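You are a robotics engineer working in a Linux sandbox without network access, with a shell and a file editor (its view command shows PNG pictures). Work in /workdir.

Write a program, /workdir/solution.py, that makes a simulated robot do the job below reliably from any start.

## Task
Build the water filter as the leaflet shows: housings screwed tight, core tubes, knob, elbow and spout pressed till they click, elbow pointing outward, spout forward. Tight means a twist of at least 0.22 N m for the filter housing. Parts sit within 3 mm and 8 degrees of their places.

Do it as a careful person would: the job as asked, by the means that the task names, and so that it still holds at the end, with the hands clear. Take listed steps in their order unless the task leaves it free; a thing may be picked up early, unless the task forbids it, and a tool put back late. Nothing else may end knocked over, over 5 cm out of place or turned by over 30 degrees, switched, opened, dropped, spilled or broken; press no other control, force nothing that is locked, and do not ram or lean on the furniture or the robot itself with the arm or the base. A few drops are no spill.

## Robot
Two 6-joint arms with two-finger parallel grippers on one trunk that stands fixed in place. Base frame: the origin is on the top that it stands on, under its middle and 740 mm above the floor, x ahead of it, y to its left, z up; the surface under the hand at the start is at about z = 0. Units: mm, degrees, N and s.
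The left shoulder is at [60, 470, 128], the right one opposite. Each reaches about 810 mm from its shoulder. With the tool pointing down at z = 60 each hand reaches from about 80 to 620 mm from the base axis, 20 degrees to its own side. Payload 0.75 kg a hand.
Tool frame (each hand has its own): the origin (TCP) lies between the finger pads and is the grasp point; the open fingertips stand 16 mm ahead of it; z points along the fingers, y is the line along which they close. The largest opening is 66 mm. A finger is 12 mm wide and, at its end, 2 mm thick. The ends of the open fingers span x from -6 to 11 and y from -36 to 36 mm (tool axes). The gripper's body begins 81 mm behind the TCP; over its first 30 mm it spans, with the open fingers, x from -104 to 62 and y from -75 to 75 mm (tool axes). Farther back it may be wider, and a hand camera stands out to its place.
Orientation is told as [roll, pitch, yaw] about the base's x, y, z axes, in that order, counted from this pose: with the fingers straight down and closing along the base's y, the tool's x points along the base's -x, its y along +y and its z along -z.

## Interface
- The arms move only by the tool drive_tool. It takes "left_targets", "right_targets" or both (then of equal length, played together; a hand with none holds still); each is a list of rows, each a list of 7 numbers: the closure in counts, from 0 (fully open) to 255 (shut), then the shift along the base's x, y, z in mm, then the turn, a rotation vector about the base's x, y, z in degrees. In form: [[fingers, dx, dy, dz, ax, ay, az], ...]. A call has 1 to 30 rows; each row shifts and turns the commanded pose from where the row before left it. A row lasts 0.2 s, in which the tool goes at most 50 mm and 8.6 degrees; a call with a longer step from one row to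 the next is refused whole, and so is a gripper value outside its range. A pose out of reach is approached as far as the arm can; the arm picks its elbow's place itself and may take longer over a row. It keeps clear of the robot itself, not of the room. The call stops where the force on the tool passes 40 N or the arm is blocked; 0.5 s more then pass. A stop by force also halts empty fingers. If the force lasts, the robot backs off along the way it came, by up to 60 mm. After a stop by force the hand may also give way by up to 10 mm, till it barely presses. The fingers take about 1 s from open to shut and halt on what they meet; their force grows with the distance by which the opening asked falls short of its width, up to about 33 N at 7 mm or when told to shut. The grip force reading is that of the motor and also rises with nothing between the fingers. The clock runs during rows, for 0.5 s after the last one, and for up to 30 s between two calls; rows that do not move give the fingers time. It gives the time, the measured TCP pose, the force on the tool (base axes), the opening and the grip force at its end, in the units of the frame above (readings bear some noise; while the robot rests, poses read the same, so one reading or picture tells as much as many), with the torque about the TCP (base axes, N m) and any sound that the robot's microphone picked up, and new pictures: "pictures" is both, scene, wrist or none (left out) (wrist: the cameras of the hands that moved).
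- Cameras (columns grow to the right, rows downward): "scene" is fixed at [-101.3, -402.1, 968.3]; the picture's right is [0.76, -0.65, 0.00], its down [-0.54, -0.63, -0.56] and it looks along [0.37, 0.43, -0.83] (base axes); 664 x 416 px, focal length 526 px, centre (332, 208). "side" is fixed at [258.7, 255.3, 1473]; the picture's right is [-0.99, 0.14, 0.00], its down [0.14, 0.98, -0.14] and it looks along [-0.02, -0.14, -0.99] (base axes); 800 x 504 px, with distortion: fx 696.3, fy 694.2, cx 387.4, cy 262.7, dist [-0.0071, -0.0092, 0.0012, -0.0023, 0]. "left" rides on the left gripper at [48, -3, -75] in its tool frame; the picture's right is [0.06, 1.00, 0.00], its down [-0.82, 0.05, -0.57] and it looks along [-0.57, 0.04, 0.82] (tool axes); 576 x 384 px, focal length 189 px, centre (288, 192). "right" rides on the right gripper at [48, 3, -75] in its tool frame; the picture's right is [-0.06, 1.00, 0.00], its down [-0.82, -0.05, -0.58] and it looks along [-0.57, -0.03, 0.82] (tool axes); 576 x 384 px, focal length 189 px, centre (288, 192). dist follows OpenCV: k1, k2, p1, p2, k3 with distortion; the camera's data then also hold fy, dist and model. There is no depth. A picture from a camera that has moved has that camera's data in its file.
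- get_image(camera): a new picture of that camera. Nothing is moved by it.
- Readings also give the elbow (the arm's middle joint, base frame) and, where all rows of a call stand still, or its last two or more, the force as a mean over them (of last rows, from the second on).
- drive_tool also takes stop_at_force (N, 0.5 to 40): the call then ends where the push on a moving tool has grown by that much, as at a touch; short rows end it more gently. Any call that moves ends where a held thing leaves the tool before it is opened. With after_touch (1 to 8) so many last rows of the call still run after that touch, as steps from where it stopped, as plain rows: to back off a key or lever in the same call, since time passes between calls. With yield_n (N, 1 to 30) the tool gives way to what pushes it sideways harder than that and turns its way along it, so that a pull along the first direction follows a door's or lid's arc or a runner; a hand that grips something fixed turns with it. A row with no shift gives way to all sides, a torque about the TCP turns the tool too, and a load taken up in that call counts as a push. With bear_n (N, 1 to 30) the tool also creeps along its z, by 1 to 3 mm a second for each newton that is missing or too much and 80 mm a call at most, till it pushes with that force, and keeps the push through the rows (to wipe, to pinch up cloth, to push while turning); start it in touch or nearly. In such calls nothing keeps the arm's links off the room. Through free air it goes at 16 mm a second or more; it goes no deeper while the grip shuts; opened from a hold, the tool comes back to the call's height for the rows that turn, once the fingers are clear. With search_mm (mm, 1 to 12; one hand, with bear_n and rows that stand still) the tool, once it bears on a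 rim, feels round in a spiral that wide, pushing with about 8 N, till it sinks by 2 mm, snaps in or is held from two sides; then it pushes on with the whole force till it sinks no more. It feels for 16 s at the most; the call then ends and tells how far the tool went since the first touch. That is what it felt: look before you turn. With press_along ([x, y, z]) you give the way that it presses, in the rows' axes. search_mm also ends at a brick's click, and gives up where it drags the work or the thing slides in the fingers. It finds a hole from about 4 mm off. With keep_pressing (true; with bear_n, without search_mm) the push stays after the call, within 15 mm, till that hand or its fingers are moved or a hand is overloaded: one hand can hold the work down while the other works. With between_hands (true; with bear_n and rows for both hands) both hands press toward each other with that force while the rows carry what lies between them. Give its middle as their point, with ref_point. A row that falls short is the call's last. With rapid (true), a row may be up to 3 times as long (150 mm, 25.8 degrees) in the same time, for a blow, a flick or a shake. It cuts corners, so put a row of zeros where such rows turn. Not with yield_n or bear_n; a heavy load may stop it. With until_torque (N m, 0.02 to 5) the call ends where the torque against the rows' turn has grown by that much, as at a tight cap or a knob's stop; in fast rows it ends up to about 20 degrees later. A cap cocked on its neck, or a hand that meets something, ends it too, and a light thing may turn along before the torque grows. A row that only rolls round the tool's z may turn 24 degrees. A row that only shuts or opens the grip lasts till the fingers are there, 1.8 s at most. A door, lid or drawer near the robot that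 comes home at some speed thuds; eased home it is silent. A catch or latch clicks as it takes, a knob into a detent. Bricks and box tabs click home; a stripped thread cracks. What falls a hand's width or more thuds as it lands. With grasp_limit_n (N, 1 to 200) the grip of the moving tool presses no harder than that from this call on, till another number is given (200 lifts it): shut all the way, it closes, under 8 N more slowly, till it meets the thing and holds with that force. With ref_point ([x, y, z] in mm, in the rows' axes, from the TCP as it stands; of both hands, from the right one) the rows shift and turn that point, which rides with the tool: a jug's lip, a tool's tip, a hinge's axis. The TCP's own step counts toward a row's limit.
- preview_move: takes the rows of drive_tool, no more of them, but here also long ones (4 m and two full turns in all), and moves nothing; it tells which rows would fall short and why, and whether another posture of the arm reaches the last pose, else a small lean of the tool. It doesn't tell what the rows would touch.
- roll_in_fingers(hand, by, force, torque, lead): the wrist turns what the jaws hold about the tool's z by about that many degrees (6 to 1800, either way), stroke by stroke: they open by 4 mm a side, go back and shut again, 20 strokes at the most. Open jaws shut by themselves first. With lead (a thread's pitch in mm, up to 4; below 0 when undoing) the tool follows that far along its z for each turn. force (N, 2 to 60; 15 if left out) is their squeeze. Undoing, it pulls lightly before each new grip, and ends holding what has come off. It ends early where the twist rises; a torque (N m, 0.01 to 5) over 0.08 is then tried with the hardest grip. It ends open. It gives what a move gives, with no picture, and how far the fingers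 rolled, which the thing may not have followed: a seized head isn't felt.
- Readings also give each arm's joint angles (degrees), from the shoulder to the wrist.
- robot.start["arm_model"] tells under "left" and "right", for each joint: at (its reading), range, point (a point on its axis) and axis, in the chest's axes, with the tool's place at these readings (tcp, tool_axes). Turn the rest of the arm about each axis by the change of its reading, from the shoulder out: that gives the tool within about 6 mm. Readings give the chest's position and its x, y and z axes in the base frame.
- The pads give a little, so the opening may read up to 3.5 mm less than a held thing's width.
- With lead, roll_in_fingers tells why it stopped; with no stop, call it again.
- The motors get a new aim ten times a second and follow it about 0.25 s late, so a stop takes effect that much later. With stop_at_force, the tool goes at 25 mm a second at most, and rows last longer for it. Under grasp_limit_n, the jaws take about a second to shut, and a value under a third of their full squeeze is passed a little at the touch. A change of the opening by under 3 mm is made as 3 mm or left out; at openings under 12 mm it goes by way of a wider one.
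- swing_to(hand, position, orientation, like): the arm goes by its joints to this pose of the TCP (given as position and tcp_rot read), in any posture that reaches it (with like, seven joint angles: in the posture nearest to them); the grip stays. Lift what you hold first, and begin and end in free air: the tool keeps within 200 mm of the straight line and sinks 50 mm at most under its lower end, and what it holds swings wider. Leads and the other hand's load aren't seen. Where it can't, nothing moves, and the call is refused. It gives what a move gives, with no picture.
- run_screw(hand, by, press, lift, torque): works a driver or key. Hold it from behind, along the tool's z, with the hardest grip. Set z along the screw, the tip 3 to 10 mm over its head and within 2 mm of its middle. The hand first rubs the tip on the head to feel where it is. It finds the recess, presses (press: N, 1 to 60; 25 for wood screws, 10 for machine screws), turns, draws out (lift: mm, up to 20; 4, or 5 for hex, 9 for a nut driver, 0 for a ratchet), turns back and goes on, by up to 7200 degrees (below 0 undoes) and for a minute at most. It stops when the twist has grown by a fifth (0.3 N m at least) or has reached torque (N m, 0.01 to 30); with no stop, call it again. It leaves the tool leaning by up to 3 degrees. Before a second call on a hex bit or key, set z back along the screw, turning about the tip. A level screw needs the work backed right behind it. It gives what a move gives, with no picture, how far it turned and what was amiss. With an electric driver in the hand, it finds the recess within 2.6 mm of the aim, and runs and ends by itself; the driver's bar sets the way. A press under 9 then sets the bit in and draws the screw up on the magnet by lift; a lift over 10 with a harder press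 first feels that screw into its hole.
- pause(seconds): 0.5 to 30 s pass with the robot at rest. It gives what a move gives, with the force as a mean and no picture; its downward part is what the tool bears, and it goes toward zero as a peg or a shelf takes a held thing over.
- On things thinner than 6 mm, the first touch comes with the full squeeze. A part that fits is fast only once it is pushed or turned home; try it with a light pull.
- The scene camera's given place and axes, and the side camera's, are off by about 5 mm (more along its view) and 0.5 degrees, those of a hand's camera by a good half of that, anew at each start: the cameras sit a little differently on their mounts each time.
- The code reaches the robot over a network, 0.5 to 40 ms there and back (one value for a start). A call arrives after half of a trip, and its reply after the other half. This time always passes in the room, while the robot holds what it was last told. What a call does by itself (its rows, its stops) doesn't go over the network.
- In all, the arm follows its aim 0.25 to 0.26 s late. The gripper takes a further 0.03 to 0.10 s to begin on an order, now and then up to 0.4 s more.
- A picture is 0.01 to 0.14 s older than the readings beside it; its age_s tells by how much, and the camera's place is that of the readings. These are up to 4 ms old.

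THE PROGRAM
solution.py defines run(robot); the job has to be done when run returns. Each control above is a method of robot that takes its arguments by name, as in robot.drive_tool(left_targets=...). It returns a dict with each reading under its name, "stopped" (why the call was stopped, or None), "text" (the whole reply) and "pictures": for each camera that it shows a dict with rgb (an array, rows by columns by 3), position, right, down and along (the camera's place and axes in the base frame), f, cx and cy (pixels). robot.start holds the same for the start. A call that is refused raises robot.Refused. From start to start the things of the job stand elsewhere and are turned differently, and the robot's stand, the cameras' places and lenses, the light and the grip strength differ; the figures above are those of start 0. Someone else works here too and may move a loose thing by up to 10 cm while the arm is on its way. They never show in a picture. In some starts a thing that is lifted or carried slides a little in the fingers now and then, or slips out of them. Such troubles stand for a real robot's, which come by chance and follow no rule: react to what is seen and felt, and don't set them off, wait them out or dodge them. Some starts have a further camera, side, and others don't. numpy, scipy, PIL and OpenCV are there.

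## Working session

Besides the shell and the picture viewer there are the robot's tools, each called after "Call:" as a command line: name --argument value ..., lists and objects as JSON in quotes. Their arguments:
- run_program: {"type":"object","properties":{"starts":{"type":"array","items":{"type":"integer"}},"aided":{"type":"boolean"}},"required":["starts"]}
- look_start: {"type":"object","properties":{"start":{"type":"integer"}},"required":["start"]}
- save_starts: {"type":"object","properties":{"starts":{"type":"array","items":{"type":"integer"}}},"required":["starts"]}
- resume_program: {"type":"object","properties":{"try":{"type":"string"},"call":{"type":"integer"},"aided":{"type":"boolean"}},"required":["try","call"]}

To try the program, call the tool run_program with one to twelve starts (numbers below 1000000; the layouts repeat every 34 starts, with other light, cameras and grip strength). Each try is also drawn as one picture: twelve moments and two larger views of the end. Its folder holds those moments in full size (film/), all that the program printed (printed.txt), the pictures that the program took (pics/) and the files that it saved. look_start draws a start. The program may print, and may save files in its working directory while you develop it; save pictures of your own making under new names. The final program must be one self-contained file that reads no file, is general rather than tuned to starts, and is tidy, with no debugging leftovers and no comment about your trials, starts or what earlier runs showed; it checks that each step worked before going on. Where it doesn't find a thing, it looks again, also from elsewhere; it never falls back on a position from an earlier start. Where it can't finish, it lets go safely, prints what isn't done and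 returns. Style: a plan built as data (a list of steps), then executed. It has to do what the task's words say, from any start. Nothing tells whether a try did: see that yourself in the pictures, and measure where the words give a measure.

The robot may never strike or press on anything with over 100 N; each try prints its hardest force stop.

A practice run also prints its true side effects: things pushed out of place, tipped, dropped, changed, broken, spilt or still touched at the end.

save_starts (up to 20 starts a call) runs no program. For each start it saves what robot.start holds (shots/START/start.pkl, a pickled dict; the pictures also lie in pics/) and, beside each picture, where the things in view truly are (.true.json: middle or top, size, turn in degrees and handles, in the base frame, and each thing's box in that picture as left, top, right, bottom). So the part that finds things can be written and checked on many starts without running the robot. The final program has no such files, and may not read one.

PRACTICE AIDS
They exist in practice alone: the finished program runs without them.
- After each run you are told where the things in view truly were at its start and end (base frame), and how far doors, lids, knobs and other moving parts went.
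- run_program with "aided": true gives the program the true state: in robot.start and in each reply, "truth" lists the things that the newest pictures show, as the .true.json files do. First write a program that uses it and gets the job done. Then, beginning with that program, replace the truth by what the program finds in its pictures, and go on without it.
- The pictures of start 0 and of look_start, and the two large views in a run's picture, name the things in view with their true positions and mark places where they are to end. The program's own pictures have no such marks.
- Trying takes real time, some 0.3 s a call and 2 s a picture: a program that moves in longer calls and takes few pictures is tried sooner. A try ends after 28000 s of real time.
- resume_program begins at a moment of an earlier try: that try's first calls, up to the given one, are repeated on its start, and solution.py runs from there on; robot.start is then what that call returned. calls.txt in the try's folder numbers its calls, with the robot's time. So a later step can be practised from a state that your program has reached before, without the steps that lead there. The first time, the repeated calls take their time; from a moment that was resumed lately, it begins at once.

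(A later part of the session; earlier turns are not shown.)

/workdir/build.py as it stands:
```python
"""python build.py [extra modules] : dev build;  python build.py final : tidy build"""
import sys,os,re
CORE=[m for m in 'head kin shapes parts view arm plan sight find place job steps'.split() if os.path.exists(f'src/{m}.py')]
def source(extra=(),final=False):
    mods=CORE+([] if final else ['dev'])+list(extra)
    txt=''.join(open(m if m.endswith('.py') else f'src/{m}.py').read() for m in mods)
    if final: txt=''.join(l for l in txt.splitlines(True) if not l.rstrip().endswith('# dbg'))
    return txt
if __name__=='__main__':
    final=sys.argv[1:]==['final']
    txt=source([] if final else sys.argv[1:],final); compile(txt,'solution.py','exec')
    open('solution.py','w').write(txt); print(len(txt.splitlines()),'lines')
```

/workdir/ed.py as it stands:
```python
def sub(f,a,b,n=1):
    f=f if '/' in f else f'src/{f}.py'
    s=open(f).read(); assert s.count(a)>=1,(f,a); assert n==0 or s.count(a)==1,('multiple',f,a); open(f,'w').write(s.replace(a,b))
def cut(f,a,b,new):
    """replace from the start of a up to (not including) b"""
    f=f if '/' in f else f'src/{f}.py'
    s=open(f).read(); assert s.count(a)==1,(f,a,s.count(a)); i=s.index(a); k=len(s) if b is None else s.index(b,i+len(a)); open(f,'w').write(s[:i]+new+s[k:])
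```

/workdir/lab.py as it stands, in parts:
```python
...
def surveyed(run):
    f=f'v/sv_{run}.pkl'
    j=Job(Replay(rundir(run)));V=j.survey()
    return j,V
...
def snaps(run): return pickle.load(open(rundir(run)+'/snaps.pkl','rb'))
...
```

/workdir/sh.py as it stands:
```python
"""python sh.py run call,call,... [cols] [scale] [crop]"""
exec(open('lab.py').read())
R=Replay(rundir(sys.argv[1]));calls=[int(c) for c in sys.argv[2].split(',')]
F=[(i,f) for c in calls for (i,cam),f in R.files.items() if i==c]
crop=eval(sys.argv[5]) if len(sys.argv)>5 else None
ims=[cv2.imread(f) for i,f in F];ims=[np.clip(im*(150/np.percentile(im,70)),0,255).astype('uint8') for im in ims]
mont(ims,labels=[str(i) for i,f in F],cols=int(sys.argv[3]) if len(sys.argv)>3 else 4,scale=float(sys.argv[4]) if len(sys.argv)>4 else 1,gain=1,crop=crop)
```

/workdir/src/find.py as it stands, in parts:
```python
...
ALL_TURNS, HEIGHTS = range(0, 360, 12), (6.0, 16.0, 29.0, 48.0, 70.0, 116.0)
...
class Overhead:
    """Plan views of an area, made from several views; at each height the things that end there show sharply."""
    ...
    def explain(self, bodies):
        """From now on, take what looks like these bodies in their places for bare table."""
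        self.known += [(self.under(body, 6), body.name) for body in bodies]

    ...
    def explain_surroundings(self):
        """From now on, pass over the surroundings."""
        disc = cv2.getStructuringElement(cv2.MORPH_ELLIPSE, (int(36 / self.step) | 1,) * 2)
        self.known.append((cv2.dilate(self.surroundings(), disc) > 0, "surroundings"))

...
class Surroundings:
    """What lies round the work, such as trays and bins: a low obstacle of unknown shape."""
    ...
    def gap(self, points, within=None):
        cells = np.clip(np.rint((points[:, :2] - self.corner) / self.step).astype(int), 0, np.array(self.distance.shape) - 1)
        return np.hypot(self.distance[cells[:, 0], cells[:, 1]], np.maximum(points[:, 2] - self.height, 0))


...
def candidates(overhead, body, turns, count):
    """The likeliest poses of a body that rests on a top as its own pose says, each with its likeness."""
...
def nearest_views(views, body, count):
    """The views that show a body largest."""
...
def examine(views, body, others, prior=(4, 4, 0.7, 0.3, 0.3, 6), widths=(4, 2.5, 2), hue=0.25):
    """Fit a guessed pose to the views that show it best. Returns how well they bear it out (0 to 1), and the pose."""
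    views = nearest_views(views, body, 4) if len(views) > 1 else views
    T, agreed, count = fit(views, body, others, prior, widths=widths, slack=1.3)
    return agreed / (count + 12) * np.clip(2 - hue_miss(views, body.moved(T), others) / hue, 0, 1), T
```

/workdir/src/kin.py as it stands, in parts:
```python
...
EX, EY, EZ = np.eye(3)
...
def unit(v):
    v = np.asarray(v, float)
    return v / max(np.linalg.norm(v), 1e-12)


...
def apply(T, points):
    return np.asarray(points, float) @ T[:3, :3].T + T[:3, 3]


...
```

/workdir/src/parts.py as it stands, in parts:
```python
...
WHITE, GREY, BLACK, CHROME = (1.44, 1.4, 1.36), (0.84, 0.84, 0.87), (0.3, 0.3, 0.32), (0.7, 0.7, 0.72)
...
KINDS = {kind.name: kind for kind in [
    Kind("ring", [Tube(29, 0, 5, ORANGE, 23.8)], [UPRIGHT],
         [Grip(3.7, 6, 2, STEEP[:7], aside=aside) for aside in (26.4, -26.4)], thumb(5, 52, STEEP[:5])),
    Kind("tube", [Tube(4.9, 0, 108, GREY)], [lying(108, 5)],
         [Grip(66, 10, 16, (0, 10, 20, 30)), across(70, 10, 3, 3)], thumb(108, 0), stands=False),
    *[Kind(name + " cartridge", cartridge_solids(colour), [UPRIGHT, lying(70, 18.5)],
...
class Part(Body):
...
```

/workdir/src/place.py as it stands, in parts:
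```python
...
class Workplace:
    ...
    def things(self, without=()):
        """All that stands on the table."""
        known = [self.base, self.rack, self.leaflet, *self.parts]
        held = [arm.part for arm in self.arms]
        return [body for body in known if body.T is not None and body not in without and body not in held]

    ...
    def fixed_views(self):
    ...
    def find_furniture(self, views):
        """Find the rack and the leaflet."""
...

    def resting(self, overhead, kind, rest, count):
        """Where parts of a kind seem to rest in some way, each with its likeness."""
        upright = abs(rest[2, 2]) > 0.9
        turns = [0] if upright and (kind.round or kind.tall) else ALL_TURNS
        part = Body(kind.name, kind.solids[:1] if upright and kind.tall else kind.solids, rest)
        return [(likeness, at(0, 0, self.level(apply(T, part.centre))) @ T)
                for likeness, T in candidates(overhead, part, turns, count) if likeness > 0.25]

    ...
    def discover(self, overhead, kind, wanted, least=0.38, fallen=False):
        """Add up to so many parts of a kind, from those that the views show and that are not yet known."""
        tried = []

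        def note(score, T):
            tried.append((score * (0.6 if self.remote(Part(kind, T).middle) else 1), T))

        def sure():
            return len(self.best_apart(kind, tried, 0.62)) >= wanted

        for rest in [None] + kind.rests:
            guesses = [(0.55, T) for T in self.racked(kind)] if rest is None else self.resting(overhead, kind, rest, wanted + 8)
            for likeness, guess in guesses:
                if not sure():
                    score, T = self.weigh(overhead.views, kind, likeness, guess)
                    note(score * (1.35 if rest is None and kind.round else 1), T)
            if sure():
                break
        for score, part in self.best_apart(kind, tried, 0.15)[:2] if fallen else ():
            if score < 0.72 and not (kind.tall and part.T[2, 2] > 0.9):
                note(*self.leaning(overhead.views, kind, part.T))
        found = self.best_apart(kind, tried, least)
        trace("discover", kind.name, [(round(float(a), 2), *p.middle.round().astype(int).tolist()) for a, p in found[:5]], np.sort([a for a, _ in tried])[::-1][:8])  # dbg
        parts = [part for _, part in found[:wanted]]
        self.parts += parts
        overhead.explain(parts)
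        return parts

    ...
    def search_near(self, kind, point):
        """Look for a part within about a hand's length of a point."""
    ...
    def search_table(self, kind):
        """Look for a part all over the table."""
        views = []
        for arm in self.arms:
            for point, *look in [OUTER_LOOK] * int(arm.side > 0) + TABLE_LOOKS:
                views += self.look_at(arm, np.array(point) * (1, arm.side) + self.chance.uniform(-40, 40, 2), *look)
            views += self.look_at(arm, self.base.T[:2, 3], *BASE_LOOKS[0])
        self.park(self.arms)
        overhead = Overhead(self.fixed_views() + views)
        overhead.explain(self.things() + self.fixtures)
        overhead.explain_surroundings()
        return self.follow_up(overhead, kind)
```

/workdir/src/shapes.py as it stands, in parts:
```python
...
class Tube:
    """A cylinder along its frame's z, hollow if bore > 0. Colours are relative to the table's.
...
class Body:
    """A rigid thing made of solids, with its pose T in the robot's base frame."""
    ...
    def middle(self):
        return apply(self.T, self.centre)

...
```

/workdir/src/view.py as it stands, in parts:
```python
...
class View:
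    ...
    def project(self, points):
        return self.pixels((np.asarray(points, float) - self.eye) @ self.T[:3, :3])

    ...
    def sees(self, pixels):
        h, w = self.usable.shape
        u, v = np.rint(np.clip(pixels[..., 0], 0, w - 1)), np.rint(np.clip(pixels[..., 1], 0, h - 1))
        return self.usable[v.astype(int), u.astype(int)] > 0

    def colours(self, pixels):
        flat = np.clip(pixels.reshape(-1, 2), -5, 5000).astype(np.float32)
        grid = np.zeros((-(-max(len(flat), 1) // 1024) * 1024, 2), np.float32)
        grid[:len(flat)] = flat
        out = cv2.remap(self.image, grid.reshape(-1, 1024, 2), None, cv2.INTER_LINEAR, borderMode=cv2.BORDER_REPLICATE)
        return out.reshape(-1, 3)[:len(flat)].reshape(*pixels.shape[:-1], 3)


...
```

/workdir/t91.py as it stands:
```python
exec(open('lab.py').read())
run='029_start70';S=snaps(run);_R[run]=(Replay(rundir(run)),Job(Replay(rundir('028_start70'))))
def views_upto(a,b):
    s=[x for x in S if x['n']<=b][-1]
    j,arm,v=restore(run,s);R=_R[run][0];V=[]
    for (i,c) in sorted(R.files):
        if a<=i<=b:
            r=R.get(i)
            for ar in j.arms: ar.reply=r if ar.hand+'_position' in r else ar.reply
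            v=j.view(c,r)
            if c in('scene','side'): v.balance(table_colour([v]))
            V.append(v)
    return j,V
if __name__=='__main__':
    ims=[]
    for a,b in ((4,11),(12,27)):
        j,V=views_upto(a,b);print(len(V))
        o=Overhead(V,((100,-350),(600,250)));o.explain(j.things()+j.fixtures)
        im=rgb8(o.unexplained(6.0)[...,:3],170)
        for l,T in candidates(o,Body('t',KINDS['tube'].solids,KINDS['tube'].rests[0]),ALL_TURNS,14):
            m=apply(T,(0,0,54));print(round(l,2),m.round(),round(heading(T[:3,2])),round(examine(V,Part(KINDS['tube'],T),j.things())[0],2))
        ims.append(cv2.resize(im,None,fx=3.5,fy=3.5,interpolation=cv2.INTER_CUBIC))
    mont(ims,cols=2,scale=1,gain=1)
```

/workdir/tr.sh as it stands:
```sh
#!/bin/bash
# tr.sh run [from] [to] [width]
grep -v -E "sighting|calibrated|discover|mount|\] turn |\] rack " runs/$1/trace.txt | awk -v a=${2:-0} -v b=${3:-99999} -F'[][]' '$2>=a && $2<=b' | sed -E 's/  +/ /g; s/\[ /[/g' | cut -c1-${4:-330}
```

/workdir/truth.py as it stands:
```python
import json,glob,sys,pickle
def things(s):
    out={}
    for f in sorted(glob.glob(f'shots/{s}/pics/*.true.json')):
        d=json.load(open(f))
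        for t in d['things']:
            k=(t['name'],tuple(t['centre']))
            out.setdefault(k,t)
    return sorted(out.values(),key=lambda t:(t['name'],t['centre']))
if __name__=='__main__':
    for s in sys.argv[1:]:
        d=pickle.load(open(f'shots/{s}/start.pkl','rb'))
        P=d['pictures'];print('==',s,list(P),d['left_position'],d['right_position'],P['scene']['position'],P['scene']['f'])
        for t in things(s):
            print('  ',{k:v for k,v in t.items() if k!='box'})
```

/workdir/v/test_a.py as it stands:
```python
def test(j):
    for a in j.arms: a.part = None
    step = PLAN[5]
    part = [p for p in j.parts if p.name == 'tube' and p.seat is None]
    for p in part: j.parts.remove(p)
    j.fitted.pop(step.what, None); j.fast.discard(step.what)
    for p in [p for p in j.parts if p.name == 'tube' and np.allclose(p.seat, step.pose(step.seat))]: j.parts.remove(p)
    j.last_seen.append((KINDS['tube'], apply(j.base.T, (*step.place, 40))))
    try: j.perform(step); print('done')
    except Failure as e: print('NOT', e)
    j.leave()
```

```bash
cd /workdir && cat > t92.py <<'E'
__name__='x'
exec(open('t91.py').read())
for a,b in ((4,11),(12,27),(43,57)):
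    j,V=views_upto(a,b)
    hs=[p for p in j.parts if p.name=='housing' and np.linalg.norm(p.middle[:2]-(455,-140))<40]
    for p in hs: j.parts.remove(p)
    o=Overhead(V);o.explain(j.things()+j.fixtures);o.explain_surroundings()
    for col in (GREY,(0.68,0.68,0.72)):
      for turns in (ALL_TURNS,range(0,180,4)):
        C=candidates(o,Body('t',[Tube(4.9,0,108,col)],KINDS['tube'].rests[0]),turns,150)
        k=[(i,round(l,2),apply(T,(0,0,54)).round(),round(examine(V,Part(KINDS['tube'],T),j.things())[0],2)) for i,(l,T) in enumerate(C) if np.linalg.norm(apply(T,(0,0,54))[:2]-(459,-121))<25]
        print(a,col,len(turns),k[:2],round(C[0][0],2))
E
python t92.py | sed 's/np.float64//g'
```

```text
4 (0.84, 0.84, 0.87) 30 [(42, (0.33), array([ 452., -122.,    5.]), (0.56))] 0.55
4 (0.84, 0.84, 0.87) 45 [(44, (0.36), array([ 452., -118.,    5.]), (0.66))] 0.62
4 (0.68, 0.68, 0.72) 30 [(6, (0.48), array([ 452., -122.,    5.]), (0.56))] 0.6
4 (0.68, 0.68, 0.72) 45 [(3, (0.6), array([ 452., -120.,    5.]), (0.66))] 0.66
12 (0.84, 0.84, 0.87) 30 [(33, (0.34), array([ 455., -125.,    5.]), (0.5))] 0.49
12 (0.84, 0.84, 0.87) 45 [(45, (0.34), array([ 455., -125.,    5.]), (0.5))] 0.53
12 (0.68, 0.68, 0.72) 30 [(39, (0.35), array([ 452., -128.,    5.]), (0.45))] 0.59
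12 (0.68, 0.68, 0.72) 45 [(37, (0.38), array([ 452., -122.,    5.]), (0.46))] 0.64
43 (0.84, 0.84, 0.87) 30 [(11, (0.39), array([ 452., -130.,    5.]), (0.51)), (72, (0.25), array([458., -98.,   5.]), (0.36))] 0.55
43 (0.84, 0.84, 0.87) 45 [(17, (0.39), array([ 452., -130.,    5.]), (0.51)), (58, (0.31), array([ 455., -102.,    5.]), (0.46))] 0.62
43 (0.68, 0.68, 0.72) 30 [(12, (0.44), array([ 452., -130.,    5.]), (0.51))] 0.62
43 (0.68, 0.68, 0.72) 45 [(16, (0.44), array([ 452., -122.,    5.]), (0.46))] 0.67
```

```bash
cd /workdir && python - <<'E'
from ed import *
sub('place','''self.resting(overhead, kind, rest, wanted + 8)''','''self.resting(overhead, kind, rest, wanted)''')
sub('place','''    def resting(self, overhead, kind, rest, count):
        """Where parts of a kind seem to rest in some way, each with its likeness."""
        upright = abs(rest[2, 2]) > 0.9
''','''    def resting(self, overhead, kind, rest, wanted):
        """Where parts of a kind seem to rest in some way, each with its likeness. Any straight edge looks like a tube."""
        upright, count = abs(rest[2, 2]) > 0.9, wanted + (55 if kind.name == "tube" else 8)
''')
sub('place','''        """Look for a part all over the table."""''','''        """Look for a part all over the table, and first for those that are no longer where they were."""''')
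sub('place','''        overhead = Overhead(self.fixed_views() + views)
        overhead.explain(self.things() + self.fixtures)
''','''        overhead = Overhead(self.fixed_views() + views)
        for part in [part for part in self.parts if part.seat is None and part in self.things()]:
            if examine(overhead.views, part, self.things([part]))[0] < 0.22:
                self.parts.remove(part)
                self.search_near(part.kind, part.middle)
        overhead.explain(self.things() + self.fixtures)
''')
E
sed -i "s/    try: j.perform(step)/    globals()['TRIES'] = 3\n    try: j.perform(step)/" v/test_a.py && python res.py 028_start70 197 v/test_a.py; for r in 028_start65:704 028_start70:563 028_start78:616 028_start79:399 028_start79:771; do echo == $r; n=${r#*:}; ./tr.sh ${r%:*} $((n-4)) $((n+5)) 200; done
```

```text
2606 lines
== 028_start65:704
[700] pressed 6 [0.18 0.19 52.41 0.07 -0.39 -0.17] [0.2, 3.0, 14.2] 
[701] pressed 10 [-0.03 -0.03 52.3 0.05 -0.72 0.37] [-0.6, 3.4, 19.6] 
[702] pressed 14 [-0.11 -0.18 52.14 -0.14 -0.83 0.31] [7.8, 12.3, 26.8] 
[703] pressed 18 [-0.27 -0.25 52.07 -0.36 -1.2 0.56] [6.6, 11.2, 32.9] 
[704] TOLD stopped in row 5 (right hand): the force on the tool passed its limit at 42 N (the readings are from after the stop); the commanded pose is now the measured one
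[704] pressed inf [-0.64 0.75 53.55 0.05 -1.19 0.49] [0.4, 1.7, 1.2] 
[704] tamped spout [-0.64 0.75 53.55 0.05 -1.19 0.49]
[706] base 226 266 [-0.06 -0.91 0.01 -0.27 -0.48 0.08]
[706] FITTED spout 0.71 [-1.51 -0.6 -1.45 -0.71 1.15 2.84] [0.71 0.57]
[706] hover right 0.51 12
[706] route 121 21 127 1
[707] DRIFT [-0.04 -1.46 4.18 0.52 -3.26 1.79]
[708] resync right [-1.38 0.88 -15.66] [0.13 -0.14 0.18 0.54 -0.16 -0.04] [-0.03 -0.15 0.31 0.05 -0.08 -0.34]
[709] base 109 123 [-1.55 2.26 0.79 -0.04 0.05 0.3 ]
== 028_start70:563
[559] settle 1 [0.97 1.54 -1.83 -0.01 0.15 -0.38]
[560] settle 2 [0.84 -0.48 -1.78 -0.44 -0.18 -0.39]
[563] TOLD stopped in row 17 (left hand): the force on the tool passed its limit at 40 N (the readings are from after the stop); the commanded pose is now the measured one
[563] roll 596.77 -0.05 54.50 [-4.4, 9.4, 0.3]
[564] roll 605.84 0.06 54.50 [0.9, -1.6, 1.3]
[565] roll 616.02 0.12 54.50 [-0.1, -3.6, 0.1]
[566] roll 626.02 0.08 54.50 [2.4, -8.9, 3.7]
[567] roll 636.25 0.09 54.50 [2.2, -7.8, 2.5]
[568] roll 646.02 0.08 54.50 [-15.2, 22.7, -8.0]
== 028_start78:616
[612] sink [1.28 0.2 4.21 -0.93 -0.15 -0.07] [6.1, -19.5, 12.0]
[613] sink [1.61 -0.69 5.18 -1.16 -0.17 -0.08] [-10.9, 29.3, -0.1]
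[614] sink [1.1 -0.33 4.75 -0.96 0.07 -0.05] [-8.8, 26.7, -1.3]
[615] sink [1.1 -0.53 4.46 -0.96 0.07 -0.05] [3.9, -15.3, 17.6]
[616] TOLD stopped in row 12 (left hand): the force on the tool passed its limit at 40 N (the readings are from after the stop); the commanded pose is now the measured one
[616] TROUBLE check valve stopped in row 12 (left hand): the force on the tool passed its limit at 40 N (the readings are from after the stop); the commanded pose is now the measured one
[619] resync left [0.4 0.28 -6.24] [-0.05 -0.12 0.28 -0.15 -0.27 0.01] [0.16 -0.3 -0.01 0.16 -0.86 0.09]
[620] held valve 14.00 0.49 [-0.33 0.15 -0.2 -0.02 0.02 0. ] 0.49 [-0.72 0.13 0.3 -0.05 1.19 0.01]
[620] base 299 369 [-0.11 -0.26 0.83 -0.03 0.48 -0. ]
[621] settle 0 [-1.41 1.89 1.63 0.42 0.09 0.02]
== 028_start79:399
[395] held housing 54.90 0.55 [-0.37 -0.09 -0.41 -0.26 0.09 -0.44] 0.56 [-0.37 -0.09 -0.47 -0.37 0. -0.63]
[396] DRIFT [0.94 2.98 0.64 -1.19 -1.55 -1.74]
[397] resync right [0.61 0.21 -0.59] [-0.15 0.03 -0.03 -0.1 -0.03 -0.02] [-0.17 -0.04 0.09 -0.09 0.2 0.1 ]
[398] held housing 54.90 SLID 0.21 [1.86 0.68 0.42 0.05 0.18 0.09] 0.46 [1.29 0.89 -3.86 0.01 9.66 0.01]
[399] TOLD stopped in row 8 (right hand): the force on the tool passed its limit at 42 N (the readings are from after the stop); the commanded pose is now the measured one
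[399] TROUBLE carbon housing stopped in row 8 (right hand): the force on the tool passed its limit at 42 N (the readings are from after the stop); the commanded pose is now the measured one
[402] resync right [0.2 0.1 0.19] [-0.15 0.03 -0.03 -0.1 -0.03 -0.02] [-0.17 -0.04 0.09 -0.09 0.2 0.1 ]
[403] held housing 55.20 SLID 0.46 [-0.18 1.1 -0.09 0.03 0.09 0.04] 0.64 [-0.06 1.09 -2.11 0.27 8.57 0.28]
[403] base 171 183 [1.54 0.38 1.15 0.13 -0.12 -0.27]
[404] settle 0 [-1.72 1.41 1.11 0.32 -0.09 0.38]
== 028_start79:771
[767] sink [-0.17 0.07 2.45 0.53 0.27 -0.25] [14.6, 10.7, 8.7]
[768] pressed 6 [1.21 -0.46 49.85 -0.14 -0.61 0.13] [-12.4, -11.1, 12.1] 
[769] pressed 10 [1.24 -0.4 49.61 -0.26 -0.79 0.19] [-7.8, -5.5, 20.5] 
[770] pressed 14 [1.18 -0.4 49.37 -0.22 -1. 0.23] [10.0, 9.3, 33.9] 
[771] TOLD stopped in row 6 (right hand): the force on the tool passed its limit at 42 N (the readings are from after the stop); the commanded pose is now the measured one
[771] pressed inf [0.79 0.01 50.27 -0.06 -1.04 0.4 ] [8.2, 5.2, 4.8] 
[771] tamped spout [0.79 0.01 50.27 -0.06 -1.04 0.4 ]
[773] base 95 184 [-2.05 0.52 1.03 0. 0.64 0.4 ]
[773] base 98 184 [-2.09 0.56 0.97 0.03 0.71 0.37]
[773] FITTED spout 0.68 [-1.41 -0.73 2.11 1.53 0.71 -2.08] [0.67 0.68]
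[773] hover right 0.07 9
[775] DRIFT [0.01 -2.01 4.87 -0.03 -4.39 0.9 ]
[776] resync right [-0.96 -1.47 -11.2 ] [0.02 0.11 -0.21 0.1 0.26 -0.19] [0.01 0.22 -0.3 0.13 0.3 -0. ]
```

Call:
resume_program --try "028_start70" --call 197

```text
start 70: the program ran to its end; ended at 533 s after 47 calls; force stops 1, the hardest at 40 N; side effects: none; picture: runs/030_start70/film.png
truly, at the start (base frame, mm): filter base middle [308.0, 10.0, 29.0], turned -90.0 degrees; seal ring middle [278.0, 332.0, 19.0], turned -90.0 degrees; white cartridge middle [108.0, -163.0, 35.0], turned -164.0 degrees; top disc middle [586.0, 259.0, 8.0], turned -104.0 degrees; seal ring middle [373.0, 332.0, 19.0], turned -90.0 degrees; black cartridge middle [438.0, -363.0, 35.0], turned 57.0 degrees; top disc middle [416.0, 71.0, 8.0], turned -17.0 degrees; seal ring middle [468.0, 332.0, 19.0], turned -90.0 degrees; green cartridge middle [486.0, -274.0, 35.0], turned 163.0 degrees; top disc middle [185.0, -13.0, 8.0], turned 28.0 degrees; inlet strainer middle [364.0, -385.0, 9.0], turned -155.0 degrees; check valve middle [224.0, -185.0, 9.0], turned 159.0 degrees; core tube middle [263.0, 245.0, 62.0], turned -90.0 degrees; filter housing middle [178.0, -348.0, 28.0], turned 132.0 degrees; core tube middle [318.0, 245.0, 62.0], turned -90.0 degrees; filter housing middle [349.0, -264.0, 28.0], turned 98.0 degrees
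truly, at the end (base frame, mm): filter base middle [308.0, 10.0, 29.0], turned -90.0 degrees; seal ring middle [326.0, 10.0, 31.0], turned -105.0 degrees; white cartridge middle [108.0, -163.0, 35.0], turned -164.0 degrees; top disc middle [586.0, 259.0, 8.0], turned -104.0 degrees; seal ring middle [325.0, 95.0, 31.0], turned -133.0 degrees; black cartridge middle [438.0, -363.0, 35.0], turned 57.0 degrees; top disc middle [416.0, 71.0, 8.0], turned -17.0 degrees; seal ring middle [327.0, -75.0, 31.0], turned -119.0 degrees; green cartridge middle [486.0, -274.0, 35.0], turned 163.0 degrees; top disc middle [185.0, -13.0, 8.0], turned 28.0 degrees; inlet strainer middle [364.0, -385.0, 9.0], turned -155.0 degrees; check valve middle [224.0, -185.0, 9.0], turned 159.0 degrees; core tube middle [459.0, -121.0, 5.0], turned 167.0 degrees; filter housing middle [178.0, -348.0, 28.0], turned 132.0 degrees; core tube middle [326.0, 10.0, 82.0], turned -135.0 degrees; filter housing middle [349.0, -264.0, 28.0], turned 98.0 degrees
TROUBLE 35 mineral core tube stopped in row 5 (right hand): the force on the tool passed its limit 
TROUBLE 39 mineral core tube there is no way to bring the tube to its place
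TROUBLE 44 mineral core tube there is no way to bring the tube to its place
NOT there is no way to bring the tube to its place
calls 47 real 112 cpu 17
```

```bash
cd /workdir && sed -E 's/  +/ /g; s/\[ /[/g' runs/030_start70/trace.txt | cut -c1-220; sed -i "s/^run='029_start70'/run='030_start70'/" t91.py; python sh.py 030_start70 29,30,33,34,38,39 3 1
```

```text
[1] resync left [-0.1 0.2 0. ] [0. 0. 0. 0. 0. 0.] [0. 0. 0. 0. 0. 0.]
[2] resync right [0.08 0.31 0.5 ] [0. 0. 0. 0. 0. 0.] [0. 0. 0. 0. 0. 0.]
[5] resync right [-0.3 0.1 -0. ] [0. 0. 0. 0. 0. 0.] [0. 0. 0. 0. 0. 0.]
[7] leaning 0.56 [-0.2 -0.95 0.23 534.58 126.8 1.47]
[7] leaning 0.37 [-0.12 0.99 -0.06 496.03 -200.96 9.4 ]
[7] discover tube [] [0.38 0.36 0.35 0.29 0.28 0.27 0.25 0.25]
[9] leaning 0.56 [-0.2 -0.95 0.23 534.58 126.8 1.47]
[9] leaning 0.37 [-0.12 0.99 -0.06 496.03 -200.96 9.4 ]
[9] discover tube [] [0.38 0.36 0.35 0.29 0.28 0.27 0.25 0.25]
[10] leaning 0.51 [0.96 0.09 0.25 465.23 -76.46 5.48]
[10] leaning 0.61 [0.01 -1. -0. 533.49 129.54 2.4 ]
[10] discover tube [] [0.41 0.41 0.38 0.37 0.37 0.37 0.31 0.29]
[11] leaning 0.60 [0.02 -1. -0.01 533.21 167.82 2.51]
[11] leaning 0.51 [-0.7 -0.57 0.42 536.68 -23.65 0.76]
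[11] discover tube [] [0.41 0.38 0.36 0.33 0.33 0.33 0.32 0.3 ]
[29] leaning 0.73 [-0.23 0.97 -0.05 518.96 -190.48 32.89]
[29] leaning 0.40 [0.24 -0.97 0.05 514. -177.2 29.82]
[29] discover housing [(0.63, 506, -134, 31)] [0.63 0.55 0.35 0.3 0.28 0.26 0.22 0.21]
[29] discover tube [(0.52, 455, -136, 6), (0.39, 385, -40, 5), (0.36, 534, 139, 5), (0.33, 350, 209, 4), (0.32, 386, 105, 5)] [0.52 0.49 0.39 0.39 0.36 0.35 0.34 0.33]
[31] leaning 0.50 [0.01 1. -0.07 610.35 -310.23 12.53]
[31] leaning 0.56 [-0.24 -0.97 0.05 465.04 -89.91 7.79]
[31] discover tube [] [0.54 0.51 0.46 0.41 0.4 0.3 0.28 0.25]
[32] leaning 0.50 [0.01 1. -0.07 610.35 -310.23 12.53]
[32] leaning 0.51 [-0.17 -0.98 -0.06 474.55 -45.81 7.13]
[32] discover tube [] [0.54 0.51 0.41 0.41 0.4 0.4 0.31 0.31]
[33] leaning 0.53 [-0.11 0.99 0.09 619.18 -348.48 2.89]
[33] leaning 0.48 [-0.22 -0.95 -0.22 476.05 -44.29 18.78]
[33] discover tube [(0.49, 616, -296, 5)] [0.49 0.43 0.4 0.4 0.38 0.29 0.29 0.27]
[33] choose mineral core tube right 29.72 70 -90 12 [618.93 -350.34 5.24] [0.06 -1. 0. 131.62 143.89 5.24]
[34] confirm tube 0.51 [0.16 1.55 0.15 -0.01 -0. -0.1 ] [0.51 0.47] 
[35] TOLD stopped in row 5 (right hand): the force on the tool passed its limit at 40 N (the readings are from after the stop); the commanded pose is now the measured one
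[35] TROUBLE mineral core tube stopped in row 5 (right hand): the force on the tool passed its limit at 40 N (the readings are from after the stop); the commanded pose is now the measured one
[38] resync right [0.61 0. -8.71] [0.2 0.67 0.6 -0.12 -0.45 0.32] [-0.08 0.22 0.88 -0.41 -0.25 0.06]
[38] choose mineral core tube right 35.00 70 -90 12 [618.99 -348.79 5.24] [0.06 -1. 0. 131.71 143.9 5.24]
[39] confirm tube 0.47 [5.28 10.54 -0.38 0.03 0. -0.14] [0.47 0.39 0.34] 
[39] TROUBLE mineral core tube there is no way to bring the tube to its place
[42] resync right [-0.88 -0.12 -0.71] [0.2 1.09 0.16 -0.01 -0.41 0.3 ] [-0.08 1.2 0.71 -0.37 -0.13 -0. ]
[44] leaning 0.56 [-0.08 1. 0.03 629.19 -306.97 1.04]
[44] leaning 0.41 [0.93 -0.16 0.33 581.78 -208.5 13.17]
[44] discover tube [(0.56, 624, -254, 5)] [0.56 0.46 0.19 0.19 0.18 0.15 0.11 0.1 ]
[44] TROUBLE mineral core tube there is no way to bring the tube to its place
```

View /workdir/v/a.png

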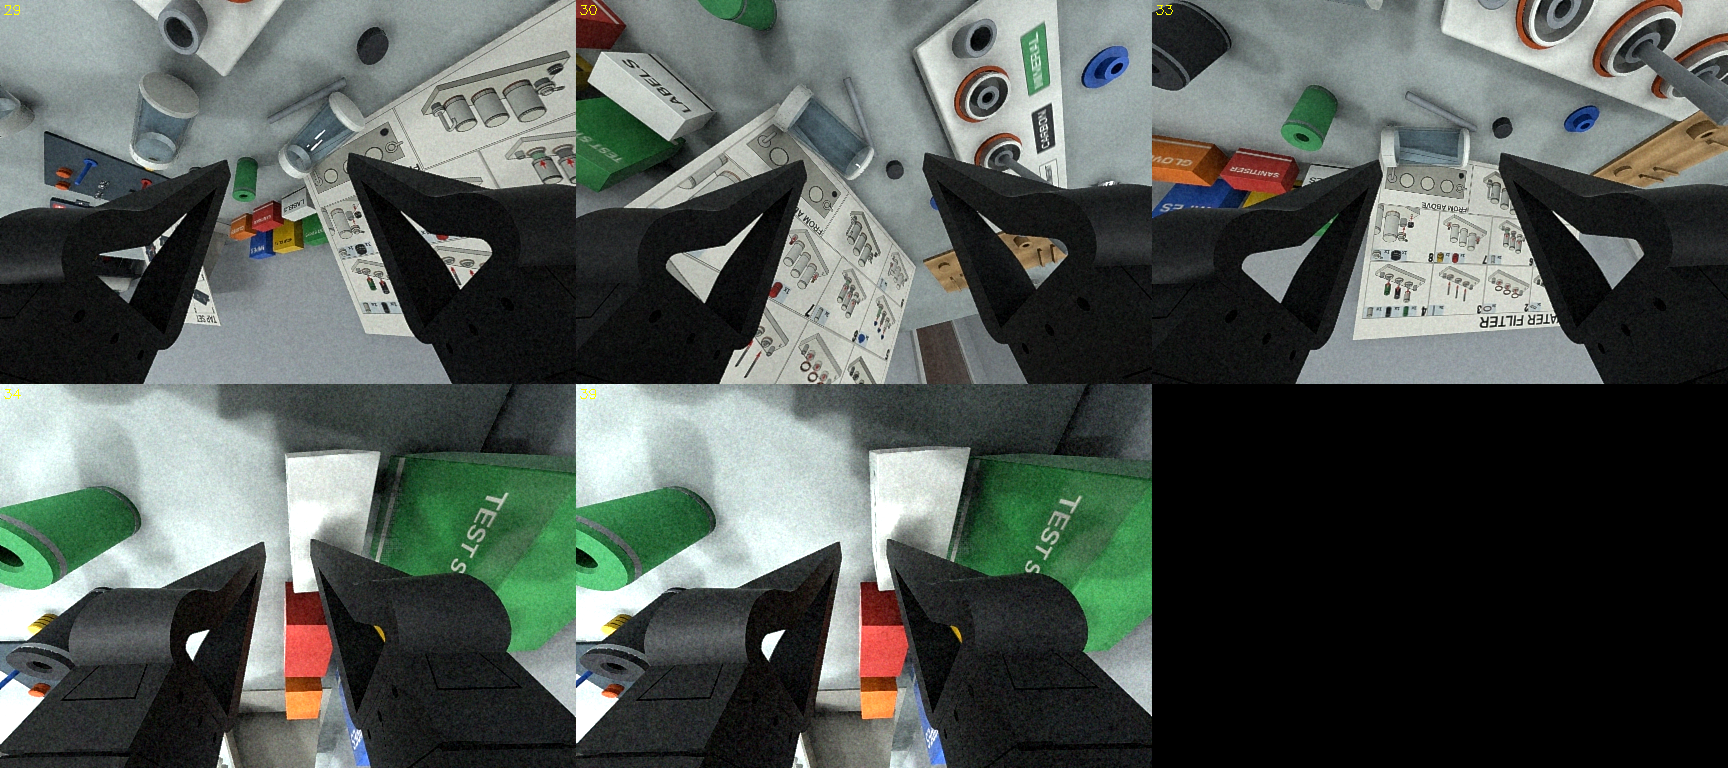

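```bash
cd /workdir && cat > t93.py <<'E'
exec(open('lab.py').read())
j,V=surveyed('028_start70')
j.find_furniture(V)
o=Overhead(V);o.explain(j.things()+j.fixtures);S=Surroundings(o)
print(S.gap(np.array([(616,-296,5.),(624,-254,5),(459,-121,5)])))
pickle.dump(S.__dict__,open('v/S70.pkl','wb'))
E
python t93.py; cat > t92.py <<'E'
__name__='x'
exec(open('t91.py').read())
def ridge(views,T):
    points=apply(T,np.outer(np.linspace(8,100,12),EZ))+np.array([-12,0,12])[:,None,None]*unit(np.cross(EZ,T[:3,2]))
    out=[]
    for view in nearest_views(views,Part(KINDS['tube'],T),4):
        px=view.project(points);c=view.colours(px);ok=view.sees(px).all(0)
        a,m,b=c
        out+=list(((np.linalg.norm(a-b,axis=1)<0.3)&(m.mean(1)<0.97*np.minimum(a.mean(1),b.mean(1))))[ok])
    return np.mean(out) if out else 0
for run,rng in (('030_start70',((4,11),(12,27),(30,33),(43,44))),('028_start70',((154,157),(161,162))),('028_start68',((187,191),))):
  S=snaps(run)
  for a,b in rng:
    j,V=views_upto(a,b)
    hs=[p for p in j.parts if p.name=='housing' and np.linalg.norm(p.middle[:2]-(455,-140))<40 and run[:3]=='030']
    for p in hs: j.parts.remove(p)
    o=Overhead(V);o.explain(j.things()+j.fixtures)
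    R=[]
    for l,T in candidates(o,Body('t',KINDS['tube'].solids,KINDS['tube'].rests[0]),ALL_TURNS,56):
        s,T=examine(V,Part(KINDS['tube'],T),j.things())
        if s>0.4: R.append((round(s,2),apply(T,(0,0,54)).round()[:2].tolist(),round(ridge(V,T),2)))
    print(run,a,sorted(R)[::-1])
E
python t92.py | sed 's/np.float64//g'
```

```text
[ 41.4   75.45 272.74]
030_start70 4 [((0.55), [454.0, -122.0], (0.6)), ((0.55), [398.0, -302.0], (0.0)), ((0.53), [532.0, 135.0], (0.11)), ((0.53), [452.0, 370.0], (0.06)), ((0.52), [460.0, -92.0], (0.48)), ((0.47), [532.0, 109.0], (0.1)), ((0.47), [531.0, 83.0], (0.08)), ((0.44), [531.0, 162.0], (0.28)), ((0.43), [435.0, 200.0], (0.0))]
030_start70 12 [((0.56), [350.0, 209.0], (0.12)), ((0.44), [454.0, -128.0], (0.53)), ((0.41), [376.0, 203.0], (0.15))]
030_start70 30 [((0.49), [383.0, 5.0], (0.0)), ((0.47), [483.0, 199.0], (0.05)), ((0.46), [384.0, 52.0], (0.0)), ((0.46), [329.0, -332.0], (0.0)), ((0.44), [433.0, 197.0], (0.0)), ((0.43), [456.0, -142.0], (0.35)), ((0.43), [382.0, -51.0], (0.0))]
030_start70 43 [((0.44), [712.0, -204.0], (0.12))]
028_start70 154 [((0.58), [150.0, 45.0], (0.58)), ((0.55), [242.0, -53.0], (1.0)), ((0.52), [241.0, -96.0], (1.0)), ((0.5), [242.0, -28.0], (1.0)), ((0.47), [530.0, 153.0], (0.7)), ((0.47), [530.0, 130.0], (0.68)), ((0.45), [242.0, 9.0], (0.95)), ((0.43), [243.0, 120.0], (0.95)), ((0.43), [242.0, 34.0], (1.0)), ((0.41), [241.0, -122.0], (0.83))]
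028_start70 161 [((0.69), [153.0, 47.0], (0.96)), ((0.63), [531.0, -49.0], (0.27)), ((0.61), [160.0, 18.0], (0.76))]
028_start68 187 [((0.57), [153.0, 110.0], (0.7)), ((0.55), [522.0, 161.0], (0.83)), ((0.5), [237.0, 119.0], (1.0)), ((0.47), [237.0, 91.0], (0.97)), ((0.45), [237.0, 62.0], (0.9)), ((0.41), [524.0, 192.0], (0.64))]
```

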